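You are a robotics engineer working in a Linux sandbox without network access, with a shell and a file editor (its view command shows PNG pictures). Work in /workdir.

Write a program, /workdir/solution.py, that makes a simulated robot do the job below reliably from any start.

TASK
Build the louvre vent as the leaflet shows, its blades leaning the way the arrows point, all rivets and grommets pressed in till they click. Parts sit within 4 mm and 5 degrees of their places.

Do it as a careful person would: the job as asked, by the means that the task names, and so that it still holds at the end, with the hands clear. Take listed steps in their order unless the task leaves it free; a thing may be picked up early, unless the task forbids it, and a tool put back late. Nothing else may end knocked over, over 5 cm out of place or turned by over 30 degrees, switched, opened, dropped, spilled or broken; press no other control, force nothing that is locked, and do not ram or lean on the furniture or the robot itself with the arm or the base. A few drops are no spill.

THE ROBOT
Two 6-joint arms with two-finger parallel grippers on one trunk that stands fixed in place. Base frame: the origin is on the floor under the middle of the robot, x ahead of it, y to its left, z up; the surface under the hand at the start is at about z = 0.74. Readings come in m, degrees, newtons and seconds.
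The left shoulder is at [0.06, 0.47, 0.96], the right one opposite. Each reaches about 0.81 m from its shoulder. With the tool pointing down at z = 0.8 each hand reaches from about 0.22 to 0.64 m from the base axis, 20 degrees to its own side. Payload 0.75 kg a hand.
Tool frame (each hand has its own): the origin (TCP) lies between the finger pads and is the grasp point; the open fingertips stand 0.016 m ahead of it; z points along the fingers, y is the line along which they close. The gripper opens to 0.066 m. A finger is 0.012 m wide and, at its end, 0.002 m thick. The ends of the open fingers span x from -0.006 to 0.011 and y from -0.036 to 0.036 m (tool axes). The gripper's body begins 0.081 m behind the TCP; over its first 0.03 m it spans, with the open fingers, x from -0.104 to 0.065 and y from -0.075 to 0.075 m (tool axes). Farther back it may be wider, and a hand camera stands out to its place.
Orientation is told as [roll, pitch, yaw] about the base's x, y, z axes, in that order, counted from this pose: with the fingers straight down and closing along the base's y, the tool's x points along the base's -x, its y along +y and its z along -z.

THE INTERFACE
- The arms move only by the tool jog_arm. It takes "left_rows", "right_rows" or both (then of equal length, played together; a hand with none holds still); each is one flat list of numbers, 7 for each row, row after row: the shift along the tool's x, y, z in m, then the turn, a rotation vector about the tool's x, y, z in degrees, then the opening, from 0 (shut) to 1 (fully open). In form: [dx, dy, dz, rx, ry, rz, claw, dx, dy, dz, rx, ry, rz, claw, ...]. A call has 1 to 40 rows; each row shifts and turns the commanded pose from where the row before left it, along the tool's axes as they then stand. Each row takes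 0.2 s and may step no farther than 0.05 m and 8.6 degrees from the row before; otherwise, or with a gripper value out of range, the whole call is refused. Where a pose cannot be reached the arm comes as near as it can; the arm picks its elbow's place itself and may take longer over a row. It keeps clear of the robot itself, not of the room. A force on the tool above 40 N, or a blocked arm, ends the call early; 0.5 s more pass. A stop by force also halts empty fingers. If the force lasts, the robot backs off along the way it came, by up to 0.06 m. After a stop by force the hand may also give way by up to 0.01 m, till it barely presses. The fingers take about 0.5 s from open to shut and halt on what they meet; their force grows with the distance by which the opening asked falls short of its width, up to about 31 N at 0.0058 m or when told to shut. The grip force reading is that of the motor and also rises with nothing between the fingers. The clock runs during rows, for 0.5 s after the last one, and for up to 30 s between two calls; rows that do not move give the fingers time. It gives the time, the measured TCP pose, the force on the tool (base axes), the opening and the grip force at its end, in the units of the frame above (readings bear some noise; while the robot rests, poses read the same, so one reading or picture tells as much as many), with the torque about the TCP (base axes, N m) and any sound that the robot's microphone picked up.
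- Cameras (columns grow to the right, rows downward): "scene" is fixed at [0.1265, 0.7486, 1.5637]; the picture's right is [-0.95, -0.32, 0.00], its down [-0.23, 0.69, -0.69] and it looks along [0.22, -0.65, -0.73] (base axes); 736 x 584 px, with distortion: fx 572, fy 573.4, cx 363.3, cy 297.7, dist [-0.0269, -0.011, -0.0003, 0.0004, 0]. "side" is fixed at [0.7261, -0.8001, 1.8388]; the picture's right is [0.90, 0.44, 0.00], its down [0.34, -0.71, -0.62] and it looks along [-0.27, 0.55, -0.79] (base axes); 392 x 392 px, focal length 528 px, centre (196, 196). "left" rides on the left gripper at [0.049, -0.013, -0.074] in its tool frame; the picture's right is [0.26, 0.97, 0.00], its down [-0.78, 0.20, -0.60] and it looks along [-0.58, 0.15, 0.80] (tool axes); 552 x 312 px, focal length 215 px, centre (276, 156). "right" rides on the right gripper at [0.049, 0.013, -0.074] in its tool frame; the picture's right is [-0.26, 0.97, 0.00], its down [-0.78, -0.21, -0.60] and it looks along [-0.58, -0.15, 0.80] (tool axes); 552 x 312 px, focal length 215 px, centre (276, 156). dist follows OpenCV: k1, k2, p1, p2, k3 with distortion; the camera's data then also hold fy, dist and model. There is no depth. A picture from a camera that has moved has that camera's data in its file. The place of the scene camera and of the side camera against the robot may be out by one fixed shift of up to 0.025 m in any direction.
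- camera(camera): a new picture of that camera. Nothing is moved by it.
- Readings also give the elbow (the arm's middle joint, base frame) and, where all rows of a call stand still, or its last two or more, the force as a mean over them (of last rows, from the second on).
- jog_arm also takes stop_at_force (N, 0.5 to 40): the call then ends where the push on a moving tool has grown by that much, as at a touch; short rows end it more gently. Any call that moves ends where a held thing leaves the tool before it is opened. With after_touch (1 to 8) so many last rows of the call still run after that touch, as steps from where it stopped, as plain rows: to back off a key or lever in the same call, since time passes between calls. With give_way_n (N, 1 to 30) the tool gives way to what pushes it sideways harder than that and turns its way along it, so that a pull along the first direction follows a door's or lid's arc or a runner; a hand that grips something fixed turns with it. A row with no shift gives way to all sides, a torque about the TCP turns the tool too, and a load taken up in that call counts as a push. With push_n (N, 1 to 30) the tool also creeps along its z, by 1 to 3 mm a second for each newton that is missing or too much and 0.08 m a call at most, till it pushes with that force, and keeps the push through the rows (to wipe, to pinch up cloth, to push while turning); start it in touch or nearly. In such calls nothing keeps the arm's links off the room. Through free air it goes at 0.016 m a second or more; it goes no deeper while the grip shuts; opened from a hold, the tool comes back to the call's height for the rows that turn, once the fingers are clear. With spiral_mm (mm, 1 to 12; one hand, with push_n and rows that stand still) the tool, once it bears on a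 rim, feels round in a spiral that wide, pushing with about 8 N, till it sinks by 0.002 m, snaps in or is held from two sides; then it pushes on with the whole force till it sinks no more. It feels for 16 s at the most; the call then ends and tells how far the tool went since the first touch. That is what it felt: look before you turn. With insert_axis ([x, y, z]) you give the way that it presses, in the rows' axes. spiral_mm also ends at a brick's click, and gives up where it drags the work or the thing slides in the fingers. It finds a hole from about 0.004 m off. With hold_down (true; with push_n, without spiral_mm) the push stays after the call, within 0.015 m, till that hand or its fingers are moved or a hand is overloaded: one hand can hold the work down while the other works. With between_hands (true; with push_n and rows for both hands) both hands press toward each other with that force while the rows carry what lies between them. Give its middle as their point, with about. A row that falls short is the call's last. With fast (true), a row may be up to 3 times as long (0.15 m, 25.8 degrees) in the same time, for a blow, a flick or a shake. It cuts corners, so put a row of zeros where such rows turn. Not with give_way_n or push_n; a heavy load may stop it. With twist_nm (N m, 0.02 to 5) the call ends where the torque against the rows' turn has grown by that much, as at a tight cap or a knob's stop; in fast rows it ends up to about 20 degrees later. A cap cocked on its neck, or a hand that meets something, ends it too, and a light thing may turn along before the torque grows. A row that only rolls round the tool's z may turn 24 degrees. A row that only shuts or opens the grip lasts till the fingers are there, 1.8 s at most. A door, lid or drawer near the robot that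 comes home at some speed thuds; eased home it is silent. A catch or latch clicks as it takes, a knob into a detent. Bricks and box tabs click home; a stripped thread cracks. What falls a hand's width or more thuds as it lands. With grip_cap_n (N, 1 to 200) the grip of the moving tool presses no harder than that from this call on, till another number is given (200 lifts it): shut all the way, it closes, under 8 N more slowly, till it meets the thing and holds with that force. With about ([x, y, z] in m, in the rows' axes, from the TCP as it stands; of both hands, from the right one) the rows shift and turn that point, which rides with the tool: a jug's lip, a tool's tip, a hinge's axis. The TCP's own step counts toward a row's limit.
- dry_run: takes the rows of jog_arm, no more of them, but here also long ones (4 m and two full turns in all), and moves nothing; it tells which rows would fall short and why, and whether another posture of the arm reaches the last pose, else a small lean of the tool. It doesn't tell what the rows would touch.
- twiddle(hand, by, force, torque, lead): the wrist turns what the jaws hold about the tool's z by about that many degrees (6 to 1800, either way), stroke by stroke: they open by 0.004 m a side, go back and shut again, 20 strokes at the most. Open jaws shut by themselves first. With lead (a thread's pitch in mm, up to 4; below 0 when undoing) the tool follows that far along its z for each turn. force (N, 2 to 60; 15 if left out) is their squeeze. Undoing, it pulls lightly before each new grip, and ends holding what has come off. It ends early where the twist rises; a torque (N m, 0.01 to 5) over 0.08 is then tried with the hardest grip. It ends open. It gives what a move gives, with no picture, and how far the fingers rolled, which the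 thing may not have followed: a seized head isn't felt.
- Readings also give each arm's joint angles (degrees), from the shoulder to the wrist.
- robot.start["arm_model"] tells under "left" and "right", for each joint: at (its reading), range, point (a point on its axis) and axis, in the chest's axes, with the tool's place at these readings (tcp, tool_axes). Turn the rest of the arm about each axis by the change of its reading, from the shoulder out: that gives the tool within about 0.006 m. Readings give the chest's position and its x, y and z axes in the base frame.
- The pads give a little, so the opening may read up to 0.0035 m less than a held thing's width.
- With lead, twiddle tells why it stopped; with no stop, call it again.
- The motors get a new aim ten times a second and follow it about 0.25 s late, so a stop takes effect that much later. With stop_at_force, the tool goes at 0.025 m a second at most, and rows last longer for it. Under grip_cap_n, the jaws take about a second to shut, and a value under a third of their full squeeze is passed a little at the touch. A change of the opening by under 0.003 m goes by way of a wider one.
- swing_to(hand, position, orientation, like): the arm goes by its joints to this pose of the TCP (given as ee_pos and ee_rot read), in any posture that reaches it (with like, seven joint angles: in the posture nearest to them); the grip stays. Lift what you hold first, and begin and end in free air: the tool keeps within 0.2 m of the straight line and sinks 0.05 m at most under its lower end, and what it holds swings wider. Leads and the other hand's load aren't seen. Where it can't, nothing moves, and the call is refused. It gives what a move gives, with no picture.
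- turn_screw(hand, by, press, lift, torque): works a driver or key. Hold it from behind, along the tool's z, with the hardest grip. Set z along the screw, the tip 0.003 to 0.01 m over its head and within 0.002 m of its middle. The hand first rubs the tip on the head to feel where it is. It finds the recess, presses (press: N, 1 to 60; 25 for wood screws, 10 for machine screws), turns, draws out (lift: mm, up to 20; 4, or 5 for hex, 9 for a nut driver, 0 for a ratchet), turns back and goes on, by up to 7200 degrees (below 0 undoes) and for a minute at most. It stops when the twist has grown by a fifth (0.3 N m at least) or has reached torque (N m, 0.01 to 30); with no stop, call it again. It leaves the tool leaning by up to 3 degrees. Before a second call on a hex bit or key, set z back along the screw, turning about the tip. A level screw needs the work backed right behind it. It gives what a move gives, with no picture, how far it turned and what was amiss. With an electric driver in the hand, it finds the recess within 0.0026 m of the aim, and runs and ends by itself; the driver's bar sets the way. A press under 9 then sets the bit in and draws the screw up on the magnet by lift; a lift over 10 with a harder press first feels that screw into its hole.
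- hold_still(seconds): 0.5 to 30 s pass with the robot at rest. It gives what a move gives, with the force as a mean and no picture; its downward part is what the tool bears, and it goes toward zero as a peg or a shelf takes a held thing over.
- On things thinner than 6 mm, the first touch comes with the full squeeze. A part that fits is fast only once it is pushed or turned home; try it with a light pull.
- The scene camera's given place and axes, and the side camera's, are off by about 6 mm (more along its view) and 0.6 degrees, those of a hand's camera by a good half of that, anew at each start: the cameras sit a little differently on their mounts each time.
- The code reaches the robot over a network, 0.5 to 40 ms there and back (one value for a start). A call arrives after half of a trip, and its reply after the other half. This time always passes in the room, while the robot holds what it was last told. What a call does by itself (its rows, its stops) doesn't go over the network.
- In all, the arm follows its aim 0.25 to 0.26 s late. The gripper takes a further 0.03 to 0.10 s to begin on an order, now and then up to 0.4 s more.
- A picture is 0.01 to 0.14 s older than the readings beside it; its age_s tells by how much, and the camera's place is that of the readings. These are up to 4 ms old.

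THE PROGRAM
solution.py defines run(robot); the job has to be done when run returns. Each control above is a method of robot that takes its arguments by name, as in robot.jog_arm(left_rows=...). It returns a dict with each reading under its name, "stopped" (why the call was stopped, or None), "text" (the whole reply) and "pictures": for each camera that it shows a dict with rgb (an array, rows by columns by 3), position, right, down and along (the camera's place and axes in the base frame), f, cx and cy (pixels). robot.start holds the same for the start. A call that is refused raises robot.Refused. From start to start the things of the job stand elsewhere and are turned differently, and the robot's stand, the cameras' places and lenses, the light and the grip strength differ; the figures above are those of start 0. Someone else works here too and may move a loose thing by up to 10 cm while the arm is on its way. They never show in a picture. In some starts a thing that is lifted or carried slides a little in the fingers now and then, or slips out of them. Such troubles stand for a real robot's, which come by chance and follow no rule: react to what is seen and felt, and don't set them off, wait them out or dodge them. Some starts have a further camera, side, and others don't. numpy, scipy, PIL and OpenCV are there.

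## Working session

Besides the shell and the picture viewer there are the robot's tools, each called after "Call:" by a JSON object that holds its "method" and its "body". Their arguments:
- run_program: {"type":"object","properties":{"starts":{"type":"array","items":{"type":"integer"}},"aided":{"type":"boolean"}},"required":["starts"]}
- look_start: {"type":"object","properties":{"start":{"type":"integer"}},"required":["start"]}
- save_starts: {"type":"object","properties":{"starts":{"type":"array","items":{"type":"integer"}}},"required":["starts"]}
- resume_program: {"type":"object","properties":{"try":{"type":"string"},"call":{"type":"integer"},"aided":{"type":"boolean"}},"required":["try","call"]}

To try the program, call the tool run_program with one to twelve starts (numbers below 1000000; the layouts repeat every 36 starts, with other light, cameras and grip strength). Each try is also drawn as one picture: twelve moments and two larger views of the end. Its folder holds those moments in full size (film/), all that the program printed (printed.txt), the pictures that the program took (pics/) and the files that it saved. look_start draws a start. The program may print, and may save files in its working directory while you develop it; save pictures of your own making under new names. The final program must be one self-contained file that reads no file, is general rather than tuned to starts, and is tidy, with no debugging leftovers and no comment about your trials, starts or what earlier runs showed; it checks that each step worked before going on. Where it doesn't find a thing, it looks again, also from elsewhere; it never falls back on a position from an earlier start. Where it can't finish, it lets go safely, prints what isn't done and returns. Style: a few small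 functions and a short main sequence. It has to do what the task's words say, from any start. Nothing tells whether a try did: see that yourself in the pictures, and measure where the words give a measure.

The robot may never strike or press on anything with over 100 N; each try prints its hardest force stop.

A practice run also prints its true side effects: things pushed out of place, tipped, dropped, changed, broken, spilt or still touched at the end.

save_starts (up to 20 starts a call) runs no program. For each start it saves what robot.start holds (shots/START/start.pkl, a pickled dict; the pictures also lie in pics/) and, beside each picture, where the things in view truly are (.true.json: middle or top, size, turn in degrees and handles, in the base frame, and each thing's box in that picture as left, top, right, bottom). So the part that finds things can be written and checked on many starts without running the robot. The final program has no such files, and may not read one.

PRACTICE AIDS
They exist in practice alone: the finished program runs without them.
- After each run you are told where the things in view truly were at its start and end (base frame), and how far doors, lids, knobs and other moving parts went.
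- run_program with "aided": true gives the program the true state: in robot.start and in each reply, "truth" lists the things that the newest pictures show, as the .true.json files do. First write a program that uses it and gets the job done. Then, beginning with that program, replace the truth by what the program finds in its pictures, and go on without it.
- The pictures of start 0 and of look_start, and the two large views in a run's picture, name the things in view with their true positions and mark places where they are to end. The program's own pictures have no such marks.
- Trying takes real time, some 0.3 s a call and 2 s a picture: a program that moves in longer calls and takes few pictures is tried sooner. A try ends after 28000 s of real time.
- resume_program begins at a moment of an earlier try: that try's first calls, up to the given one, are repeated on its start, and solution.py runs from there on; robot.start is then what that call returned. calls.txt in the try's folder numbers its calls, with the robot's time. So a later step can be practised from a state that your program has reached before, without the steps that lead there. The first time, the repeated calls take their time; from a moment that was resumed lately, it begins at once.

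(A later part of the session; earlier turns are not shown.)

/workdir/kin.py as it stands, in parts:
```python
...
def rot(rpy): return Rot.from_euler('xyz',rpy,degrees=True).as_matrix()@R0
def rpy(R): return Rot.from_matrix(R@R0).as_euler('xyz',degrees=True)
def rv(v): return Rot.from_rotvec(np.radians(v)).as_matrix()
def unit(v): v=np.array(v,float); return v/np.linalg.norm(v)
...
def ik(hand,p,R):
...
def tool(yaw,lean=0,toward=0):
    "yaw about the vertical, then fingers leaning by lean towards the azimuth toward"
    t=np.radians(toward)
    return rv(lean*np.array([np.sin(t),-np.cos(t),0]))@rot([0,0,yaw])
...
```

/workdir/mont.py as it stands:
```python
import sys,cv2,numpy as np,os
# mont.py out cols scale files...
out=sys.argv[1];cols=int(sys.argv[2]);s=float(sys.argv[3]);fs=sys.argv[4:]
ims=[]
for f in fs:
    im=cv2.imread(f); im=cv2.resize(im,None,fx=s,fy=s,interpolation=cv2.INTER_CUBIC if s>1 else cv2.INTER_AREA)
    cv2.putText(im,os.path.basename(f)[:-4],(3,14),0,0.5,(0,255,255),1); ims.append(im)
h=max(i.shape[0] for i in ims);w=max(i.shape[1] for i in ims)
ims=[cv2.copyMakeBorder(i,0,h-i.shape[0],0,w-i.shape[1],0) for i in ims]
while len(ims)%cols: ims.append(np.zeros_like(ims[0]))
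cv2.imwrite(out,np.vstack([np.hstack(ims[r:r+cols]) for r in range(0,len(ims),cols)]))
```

View /workdir/tmp/a.png

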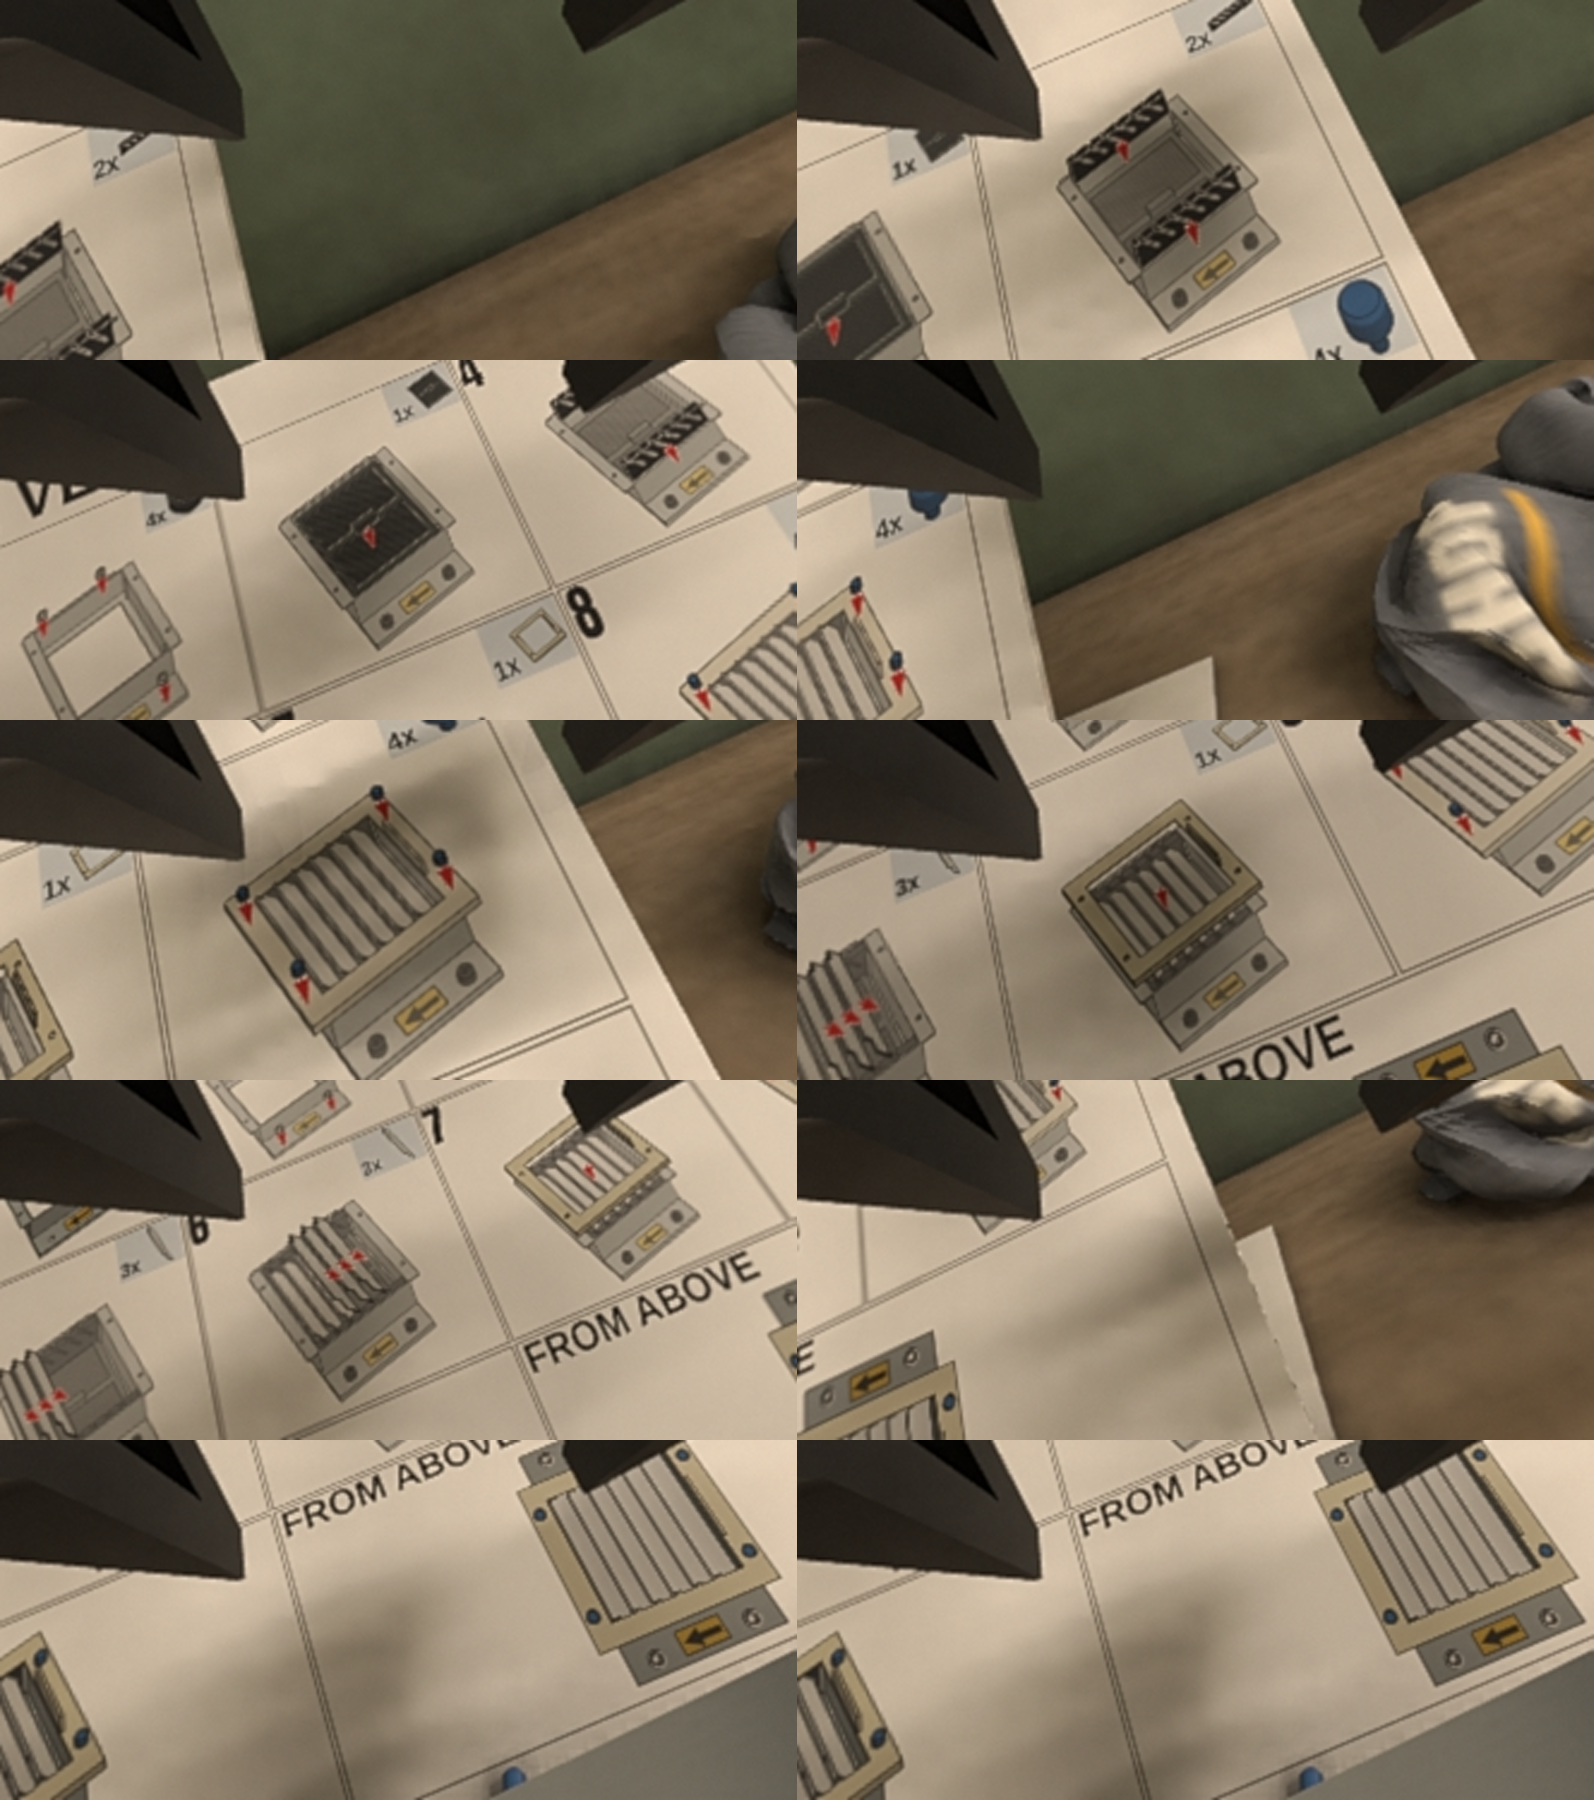

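```bash
cd /workdir; python3 - <<'E'
import pickle,cv2,numpy as np
L=pickle.load(open('runs/004_start34/log.pkl','rb'))
def cut(i,cx,cy,r,s,ang=-20):
    im=L[i][2]['rgb'][:150,110:442,::-1][::-1,::-1].copy()
    M=cv2.getRotationMatrix2D((cx,cy),ang,s); M[:,2]+=np.array([r*s-cx,r*s-cy])
    return cv2.warpAffine(im,M,(int(2*r*s),int(2*r*s)),flags=cv2.INTER_LANCZOS4)
cv2.imwrite('tmp/a.png',np.hstack([cut(31,156,85,55,6),cut(29,145,90,55,6),cut(27,150,85,66,5)]))
E
python3 mont.py tmp/b.png 3 1.15 v34/0[0-9].png v34/1[0-2].png
```

```text
(no output)
```

View /workdir/tmp/a.png

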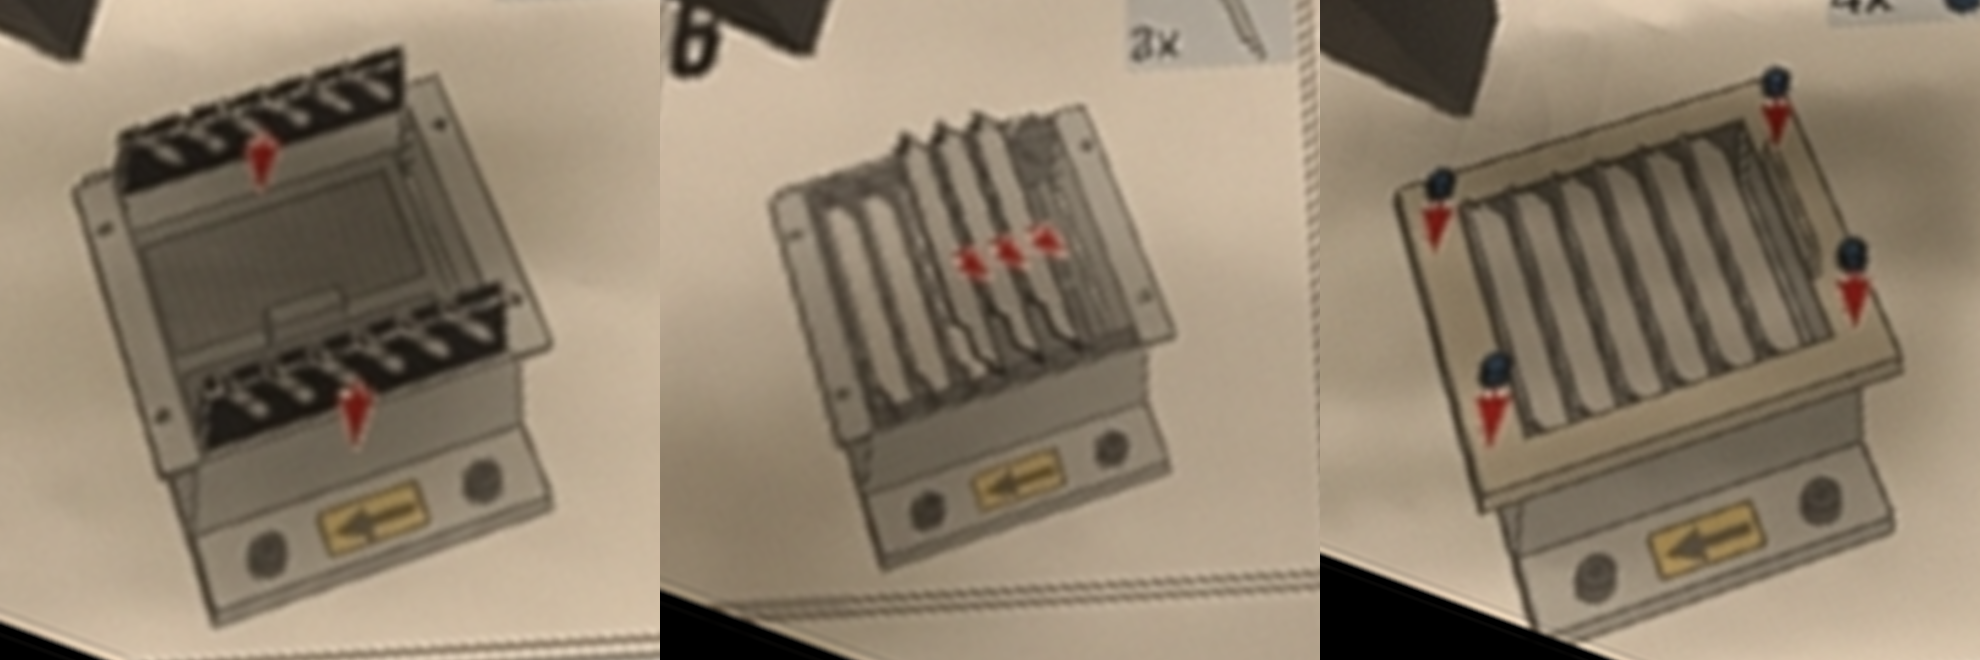

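View /workdir/tmp/b.png

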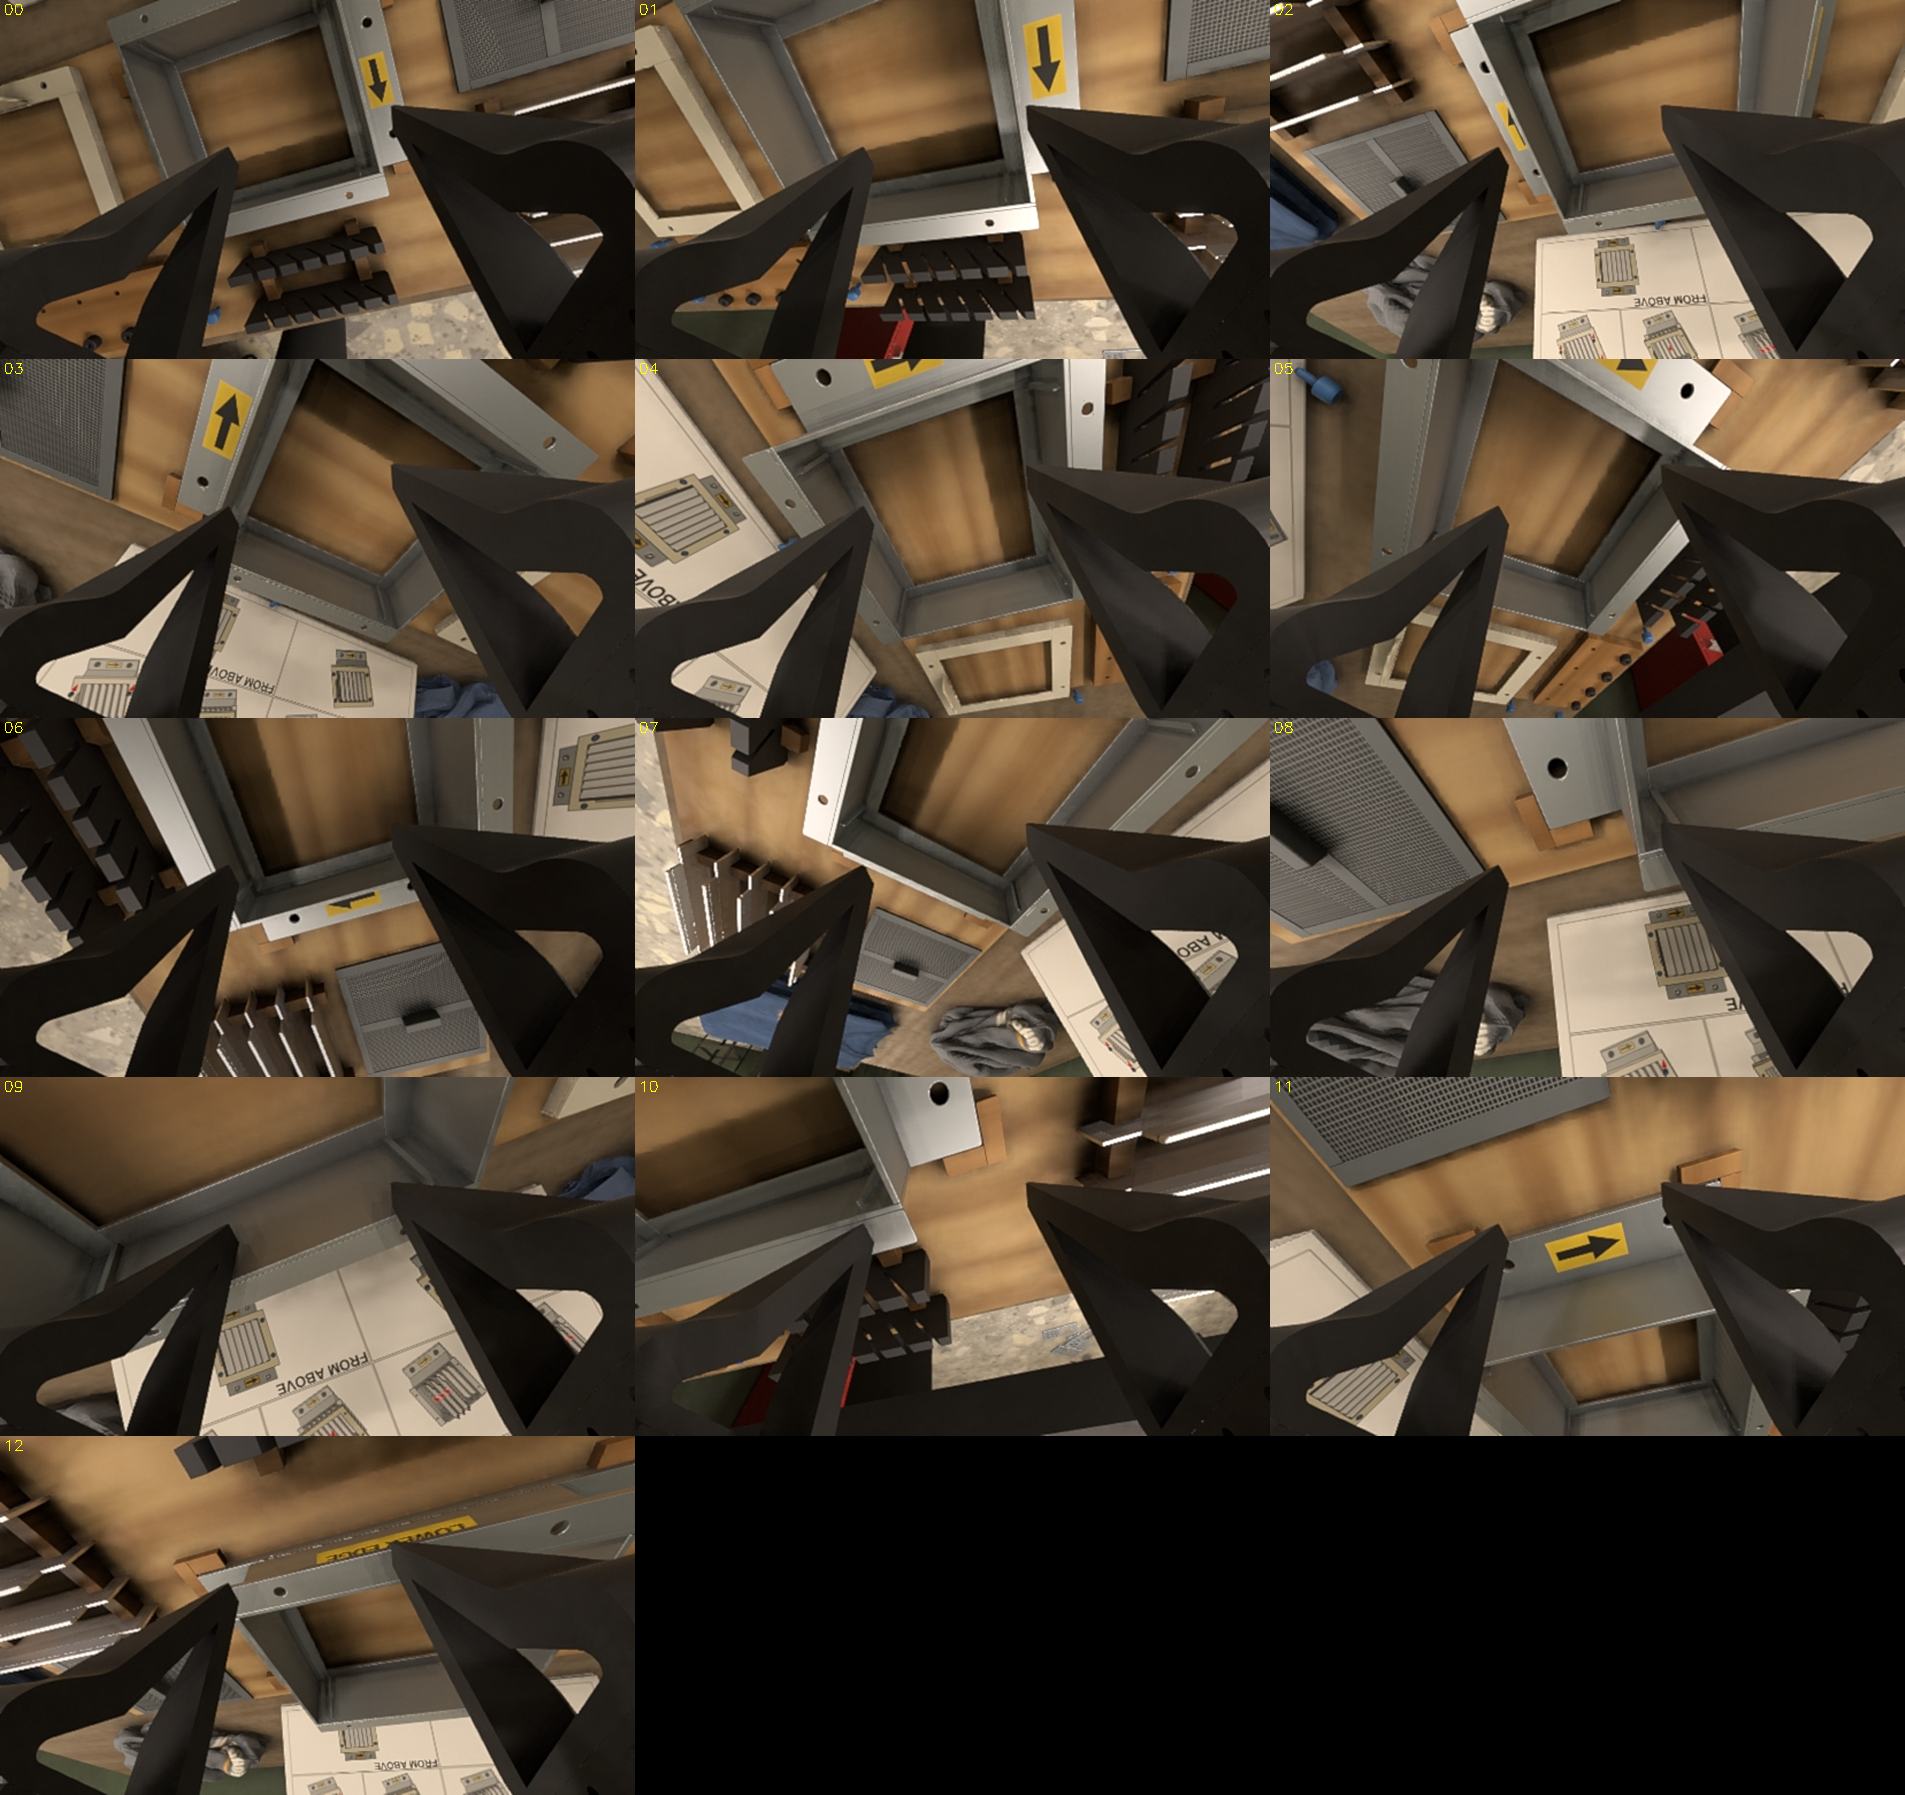

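```bash
cd /workdir; python3 mont.py tmp/a.png 3 1.15 v34/1[3-9].png v34/2[0-3].png; python3 mont.py tmp/b.png 3 1.15 v34/3[3-9].png v34/4[0-1].png
```

```text
(no output)
```

View /workdir/tmp/a.png

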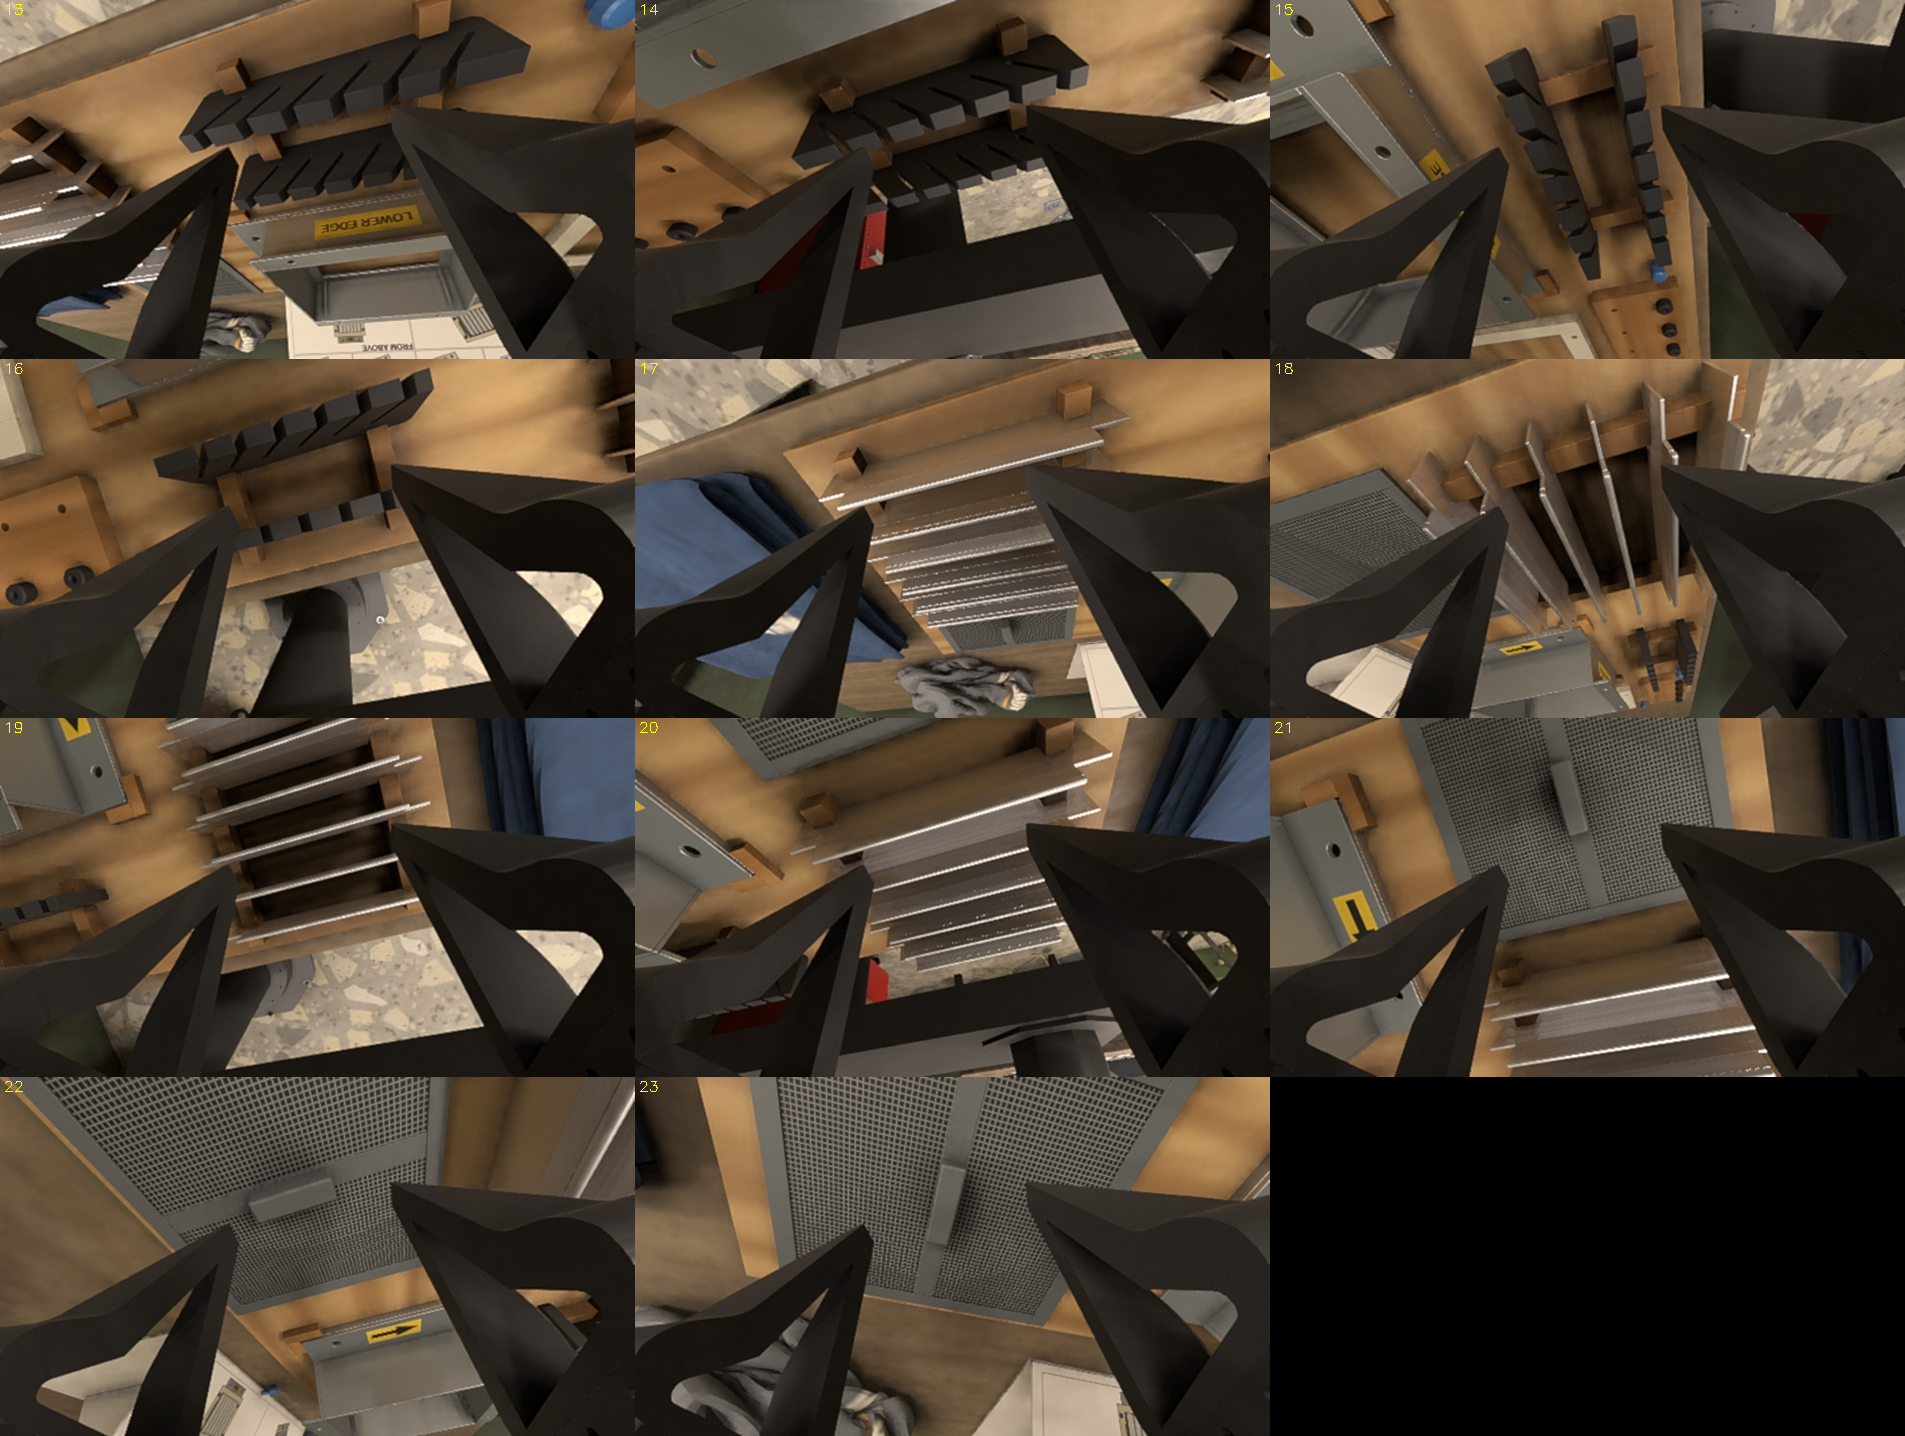

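View /workdir/tmp/b.png

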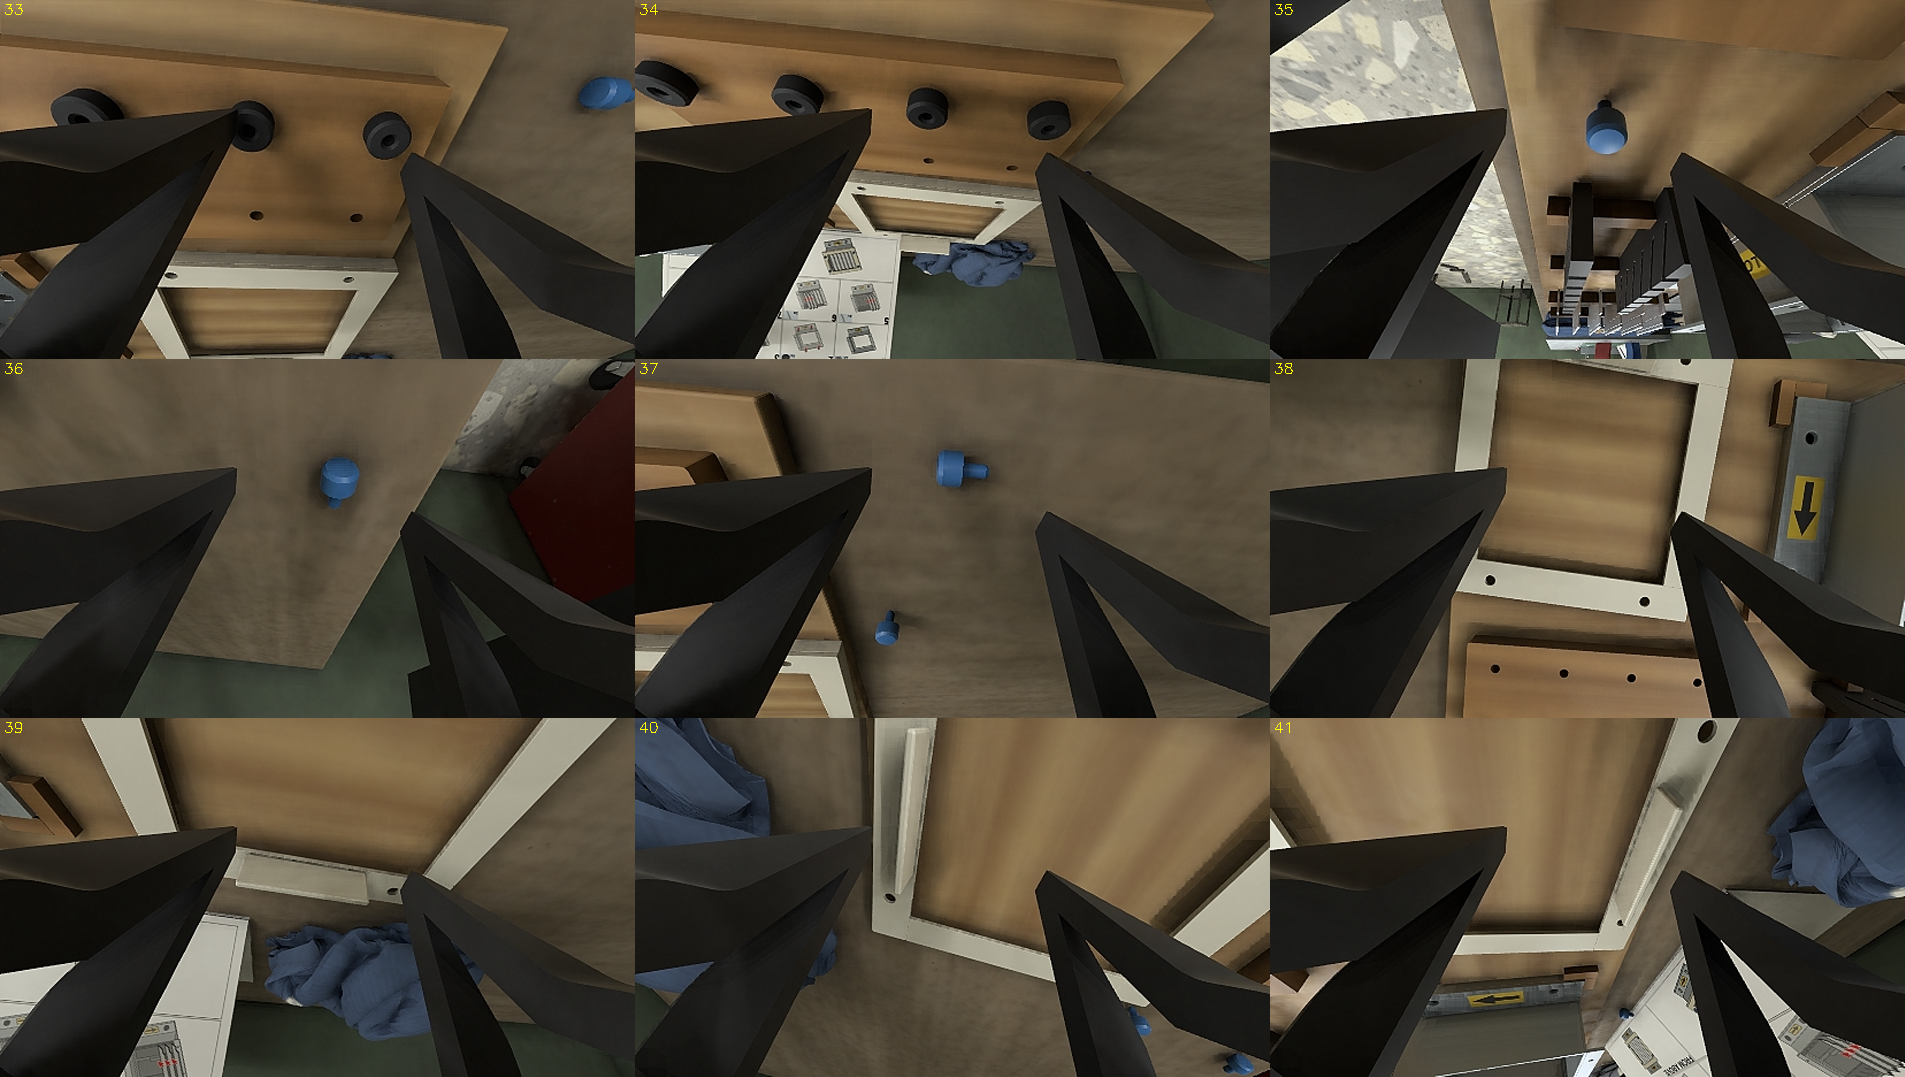

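```bash
cd /workdir; cat > ba0.py <<'E'
from kin import *
from scipy.optimize import least_squares
np.set_printoptions(precision=4,suppress=True,linewidth=200)
L=pickle.load(open('runs/004_start34/log.pkl','rb'))
obs={0:"GH+- 367 22;LB0- 375 80;GH-- 394 133;RH-- 349 195;TC-- 389 195;TC++ 108 19;IC++ 181 71;IC-- 356 158;RH++ 137 20",
1:"LB0- 1046 57;RH-- 990 223;TC-- 1039 228;IC++ 784 39;IC-- 1004 169",
2:"GH-- 1485 67;LB0- 1511 127;GH+- 1536 172;RH+- 1598 223;IC-- 1533 34;IC+- 1579 172;TC+- 1567 235",
3:"LB0- 228 420;GH+- 203 481;RH-+ 549 442;TC-+ 599 456;IC++ 380 576;RH+- 237 578;RH++ 364 627;TC++ 384 641;IC+- 247 513",
4:"GH+- 823 377;RH-- 1087 408;RH+- 790 503;TC+- 742 456;RH++ 876 622;TC++ 874 646;IC-- 1012 393;IC+- 845 447;IC++ 918 586;IC-+ 1037 554",
5:"GH-- 1687 391;RH++ 1387 551;RH-+ 1612 615;IC-+ 1579 581;TC-+ 1612 641",
6:"GH-- 294 918;LB0- 354 904;RH+- 498 803;IC-- 270 876",
7:"RH-- 823 800;TC-- 803 834;RH++ 1191 771;RH+- 1044 911;IC+- 1004 877;IC-- 877 812",
11:"LB0- 1587 1248;GH+- 1508 1265;GH-- 1668 1220;IC++ 1577 1403",
12:"RH-- 280 1591;RH-+ 560 1527;IC+- 335 1666"}
sg={'+':1,'-':-1,'0':0}
def cam(i,d):
    c=L[i][2]; A=np.array([c['right'],c['down'],c['along']]).T
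    U,_,V=np.linalg.svd(A); A=U@V
    return c['position']+d[:3], rv(d[3:])@A
def res(x):
    D=dict(GH=(x[0],x[1],x[2]),LB=(0,x[3],x[2]),RH=(x[4],x[5],x[6]),TC=(x[7],x[8],x[6]),IC=(x[9],x[10],x[11]))
    r=[(x[11]-.003)*1e3]
    for k,(i,s) in enumerate(obs.items()):
        d=x[14+6*k:20+6*k]; p,A=cam(i,d)
        r+=list(d[:3]/.01)+list(d[3:]/3)
        for o in s.split(';'):
            n,u,v=o.split(); u=(int(u)%635)/1.15; v=(int(v)%359)/1.15
            P=np.array(D[n[:2]])*[sg[n[2]],sg[n[3]],1]+[x[12],x[13],.752]
            q=A.T@(P-p); r+=[215.3*q[0]/q[2]+276-u,215.3*q[1]/q[2]+156-v]
    return r
x0=np.r_[.055,.12,.004,.12,.093,.06,.055,.104,.096,.07,.08,.003,.525,-.163,np.zeros(6*len(obs))]
s=least_squares(res,x0,loss='soft_l1',x_scale='jac')
print(s.x[:14]); print(np.std(s.fun))
for k,i in enumerate(obs):
    d=s.x[14+6*k:20+6*k]; h,r,c=L[i]; T=rot(r[h+'_ee_rot'])
    tcp=c['position']+d[:3]+rv(d[3:])@(r[h+'_ee_pos']-c['position'])
    print(i,(1e3*(tcp-r[h+'_ee_pos'])).round(1),d[3:].round(1),(T.T@d[3:]).round(1),r[h+'_joint angles'])
pickle.dump({i:s.x[14+6*k:20+6*k] for k,i in enumerate(obs)},open('ba0.pkl','wb'))
E
python3 ba0.py
```

```text
[ 0.0566  0.1239  0.0058  0.1203  0.0956  0.0629  0.0581  0.1052  0.0957  0.0692  0.0779  0.003   0.5243 -0.1267]
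1.3388917264032811
0 [ 0.9 -6.7 -2.5] [-2.1  0.8 -2.5] [-3.  -0.8  1.1] [43.7, 18.5, 0.0, 93.6, -26.8, 49.7, -121.6]
1 [-4.4 -3.9 -6.7] [-2.5  1.4 -1.7] [-2.9 -1.2  1.1] [32.9, 26.5, 0.0, 88.7, -1.5, 46.0, -146.4]
2 [-7.4 -4.9 -0.1] [-0.8 -0.7  0.5] [ 0.8 -0.7 -0.4] [35.3, 41.5, 0.0, 56.1, 0.0, 83.4, 35.3]
3 [ 1.3 -1.6 -0.1] [-1.9  2.3 -0.9] [-0.3  2.9  0.9] [33.6, 42.0, 0.0, 58.8, 0.0, 80.6, -11.3]
4 [-1.9  0.   0.5] [-3.2  2.2 -1.5] [-2.2  3.2  1.5] [32.4, 43.4, 0.0, 56.3, 0.0, 81.8, -57.6]
5 [-4.9 -1.3  0.1] [-4.   0.9 -2.4] [-3.5  2.1  2.5] [31.9, 46.8, 0.0, 50.0, -0.2, 84.7, -103.0]
6 [-1.3 -8.8 -0.3] [2.1 2.7 0.7] [2.8 2.2 0.5] [29.2, 28.7, 0.0, 84.8, 12.9, 51.1, 112.2]
7 [ 3.3 -2.4 -0.6] [-1.9  1.6 -1.9] [ 2.5 -0.2  1.9] [35.9, 46.5, 0.0, 46.9, 0.3, 87.6, 80.8]
11 [-3.5 -4.1  3.9] [-2.4  3.  -1.2] [-3.   2.3  1.2] [22.0, 38.3, 0.0, 78.9, 0.0, 64.0, -68.0]
12 [-0.6  2.8  0.2] [-4.9  0.8 -3.5] [5.5 0.8 2.7] [44.0, 26.6, 0.0, 95.3, -8.6, 51.6, 49.0]
```

```bash
cd /workdir; cat > arm0.py <<'E'
STD=('t','ee_pos','ee_rot','wrist_force','mean force','wrist_torque','opening','finger_force','joint angles','elbow','chest position','chest axes')
def extra(r): return [l for l in r['text'].split('\n') if l.split(':')[0].replace('left_','').replace('right_','') not in STD and 'joints allow' not in l]
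class Arm:
    def __init__(s,robot,h):
        s.robot=robot;s.h=h;s.claw=1.;s.take(robot.start);s.P,s.R=s.p.copy(),s.T.copy()
    def take(s,r):
        s.r=r;s.p=np.array(r[s.h+'_ee_pos']);s.T=rot(r[s.h+'_ee_rot']);s.F=np.array(r[s.h+'_wrist_force']);s.q=np.array(r[s.h+'_joint angles'])
    def say(s,tag=''):
        r=s.r;h=s.h
        print(tag,'t',r['t'],'err',((s.p-s.P)*1e3).round(1),Rot.from_matrix(s.T@s.R.T).as_rotvec(degrees=True).round(1),'p',s.p,'F',r.get(h+'_mean force',s.F),'op',r[h+'_opening'],r[h+'_finger_force'],r['stopped'] or '',extra(r) or '')
    def swing(s,p,T):
        s.take(s.robot.swing_to(hand=s.h,position=list(map(float,p)),orientation=list(map(float,rpy(T))),like=list(map(float,ik(s.h,p,T)[1]))));s.P,s.R=np.array(p,float),T
    def go(s,p=None,T=None,claw=None,step=.03,rest=2,**k):
        p=s.P if p is None else np.array(p,float);T=s.R if T is None else T
        if claw is not None:s.claw=claw
        w=Rot.from_matrix(s.R.T@T).as_rotvec(degrees=True)
        n=int(max(1,np.ceil(np.linalg.norm(p-s.P)/step),np.ceil(np.linalg.norm(w)/7)))
        rows=[];R=s.R
        for i in range(n):
            rows+=list(R.T@((p-s.P)/n))+list(w/n)+[s.claw];R=R@rv(w/n)
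        rows+=[0,0,0,0,0,0,s.claw]*rest
        s.P,s.R=p,T
        s.take(s.robot.jog_arm(**{s.h+'_rows':[float(x) for x in rows]},**k))
    def pic(s,c=None):
        c=c or s.h
        p=s.robot.camera(camera=c)['pictures'][c];LOG.append((s.h,s.r,p));return p
LOG=[]
E
cat > body.py <<'E'
def run(robot):
    np.set_printoptions(precision=4,suppress=True,linewidth=200)
    L,R=Arm(robot,'left'),Arm(robot,'right')
    sc=robot.start['pictures']['scene']
    p=sc['position']+0.5*unit(sc['along']-0.32*sc['right']+0.05*sc['down']); print(p)
    az=np.degrees(np.arctan2(*(p-sc['position'])[1::-1]))
    p=p-[0,0,.08]
    for a in (0,90,180,-90):
        T=tool(az+a,0,0); T=tool(az+a,20,az+180); print(ik('left',p,T))
        try: L.swing(p,T); L.say(); L.pic('scene')
        except robot.Refused as e: print(e)
    for A,p in((L,[.4,.3,1.0]),(R,[.4,-.25,1.0])):
        A.swing(p,tool(0,20,0))
        for c in (1,.66,.33,.15,0):
            A.go(claw=c,rest=3);A.say('claw');A.pic()
    R.go(claw=1)
    # small moves
    R.swing([.55,-.05,.9],tool(0,30,30));R.say('sw')
    for ax in range(3):
        for d in [1,1,1,1,1,1,-1,-1,-1,-1,-1,-1,-1,-1]:
            R.go(R.P+np.eye(3)[ax]*d*.002,rest=0);R.say(f'ax{ax} {d}')
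    R.go([.75,.1,.9]);R.say('far')
    R.swing([.525,-.023,.86],tool(0,25,45));R.say();R.pic()
    R.go(claw=.5);R.go([.525,-.023,.795]);R.say();R.pic()
    R.go(claw=0,rest=4);R.say('grip');R.pic()
    for i in range(4):
        R.go(R.P+[0,0,.008]);R.say('lift')
    R.pic();R.pic('scene')
    R.go(R.P-[0,0,.032]);R.go(claw=.5,rest=3);R.go([.525,-.023,.88]);R.say()
    pickle.dump(LOG,open('log.pkl','wb'))
E
cat kin.py arm0.py body.py > solution.py; python3 - <<'E'
from solution import *
np.set_printoptions(precision=3,suppress=True,linewidth=200)
sc=pickle.load(open('shots/4/start.pkl','rb'))['pictures']['scene']
p=sc['position']+0.5*unit(sc['along']-0.32*sc['right']+0.05*sc['down']); print(p)
az=np.degrees(np.arctan2(*(p-sc['position'])[1::-1]));p=p-[0,0,.08]
for a in (0,90,180,-90): print(ik('left',p,tool(az+a,20,az+180)))
print(ik('right',[.525,-.023,.795],tool(0,25,45)))
E
```

```text
[0.286 0.558 1.018]
(np.float64(0.3244346306342471), array([ -8.481,  -8.74 ,   0.   , 126.571, -16.133,  75.415, -45.927]))
(np.float64(0.3244346306342471), array([ -8.481,  -8.74 ,   0.   , 126.571, -16.133,  75.415,  44.073]))
(np.float64(0.3244346306342471), array([ -8.481,  -8.74 ,   0.   , 126.571, -16.133,  75.415, 134.073]))
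(np.float64(0.3244346306342471), array([  -8.481,   -8.74 ,    0.   ,  126.571,  -16.133,   75.415, -135.927]))
(np.float64(0.5607381083597167), array([43.699, 54.985,  0.   , 55.872,  0.789, 44.152, 43.254]))
```

```bash
cd /workdir; sed -i 's/tool(0,25,45)/tool(0,25,0)/' body.py; cat kin.py arm0.py body.py > solution.py
```

```text
(no output)
```

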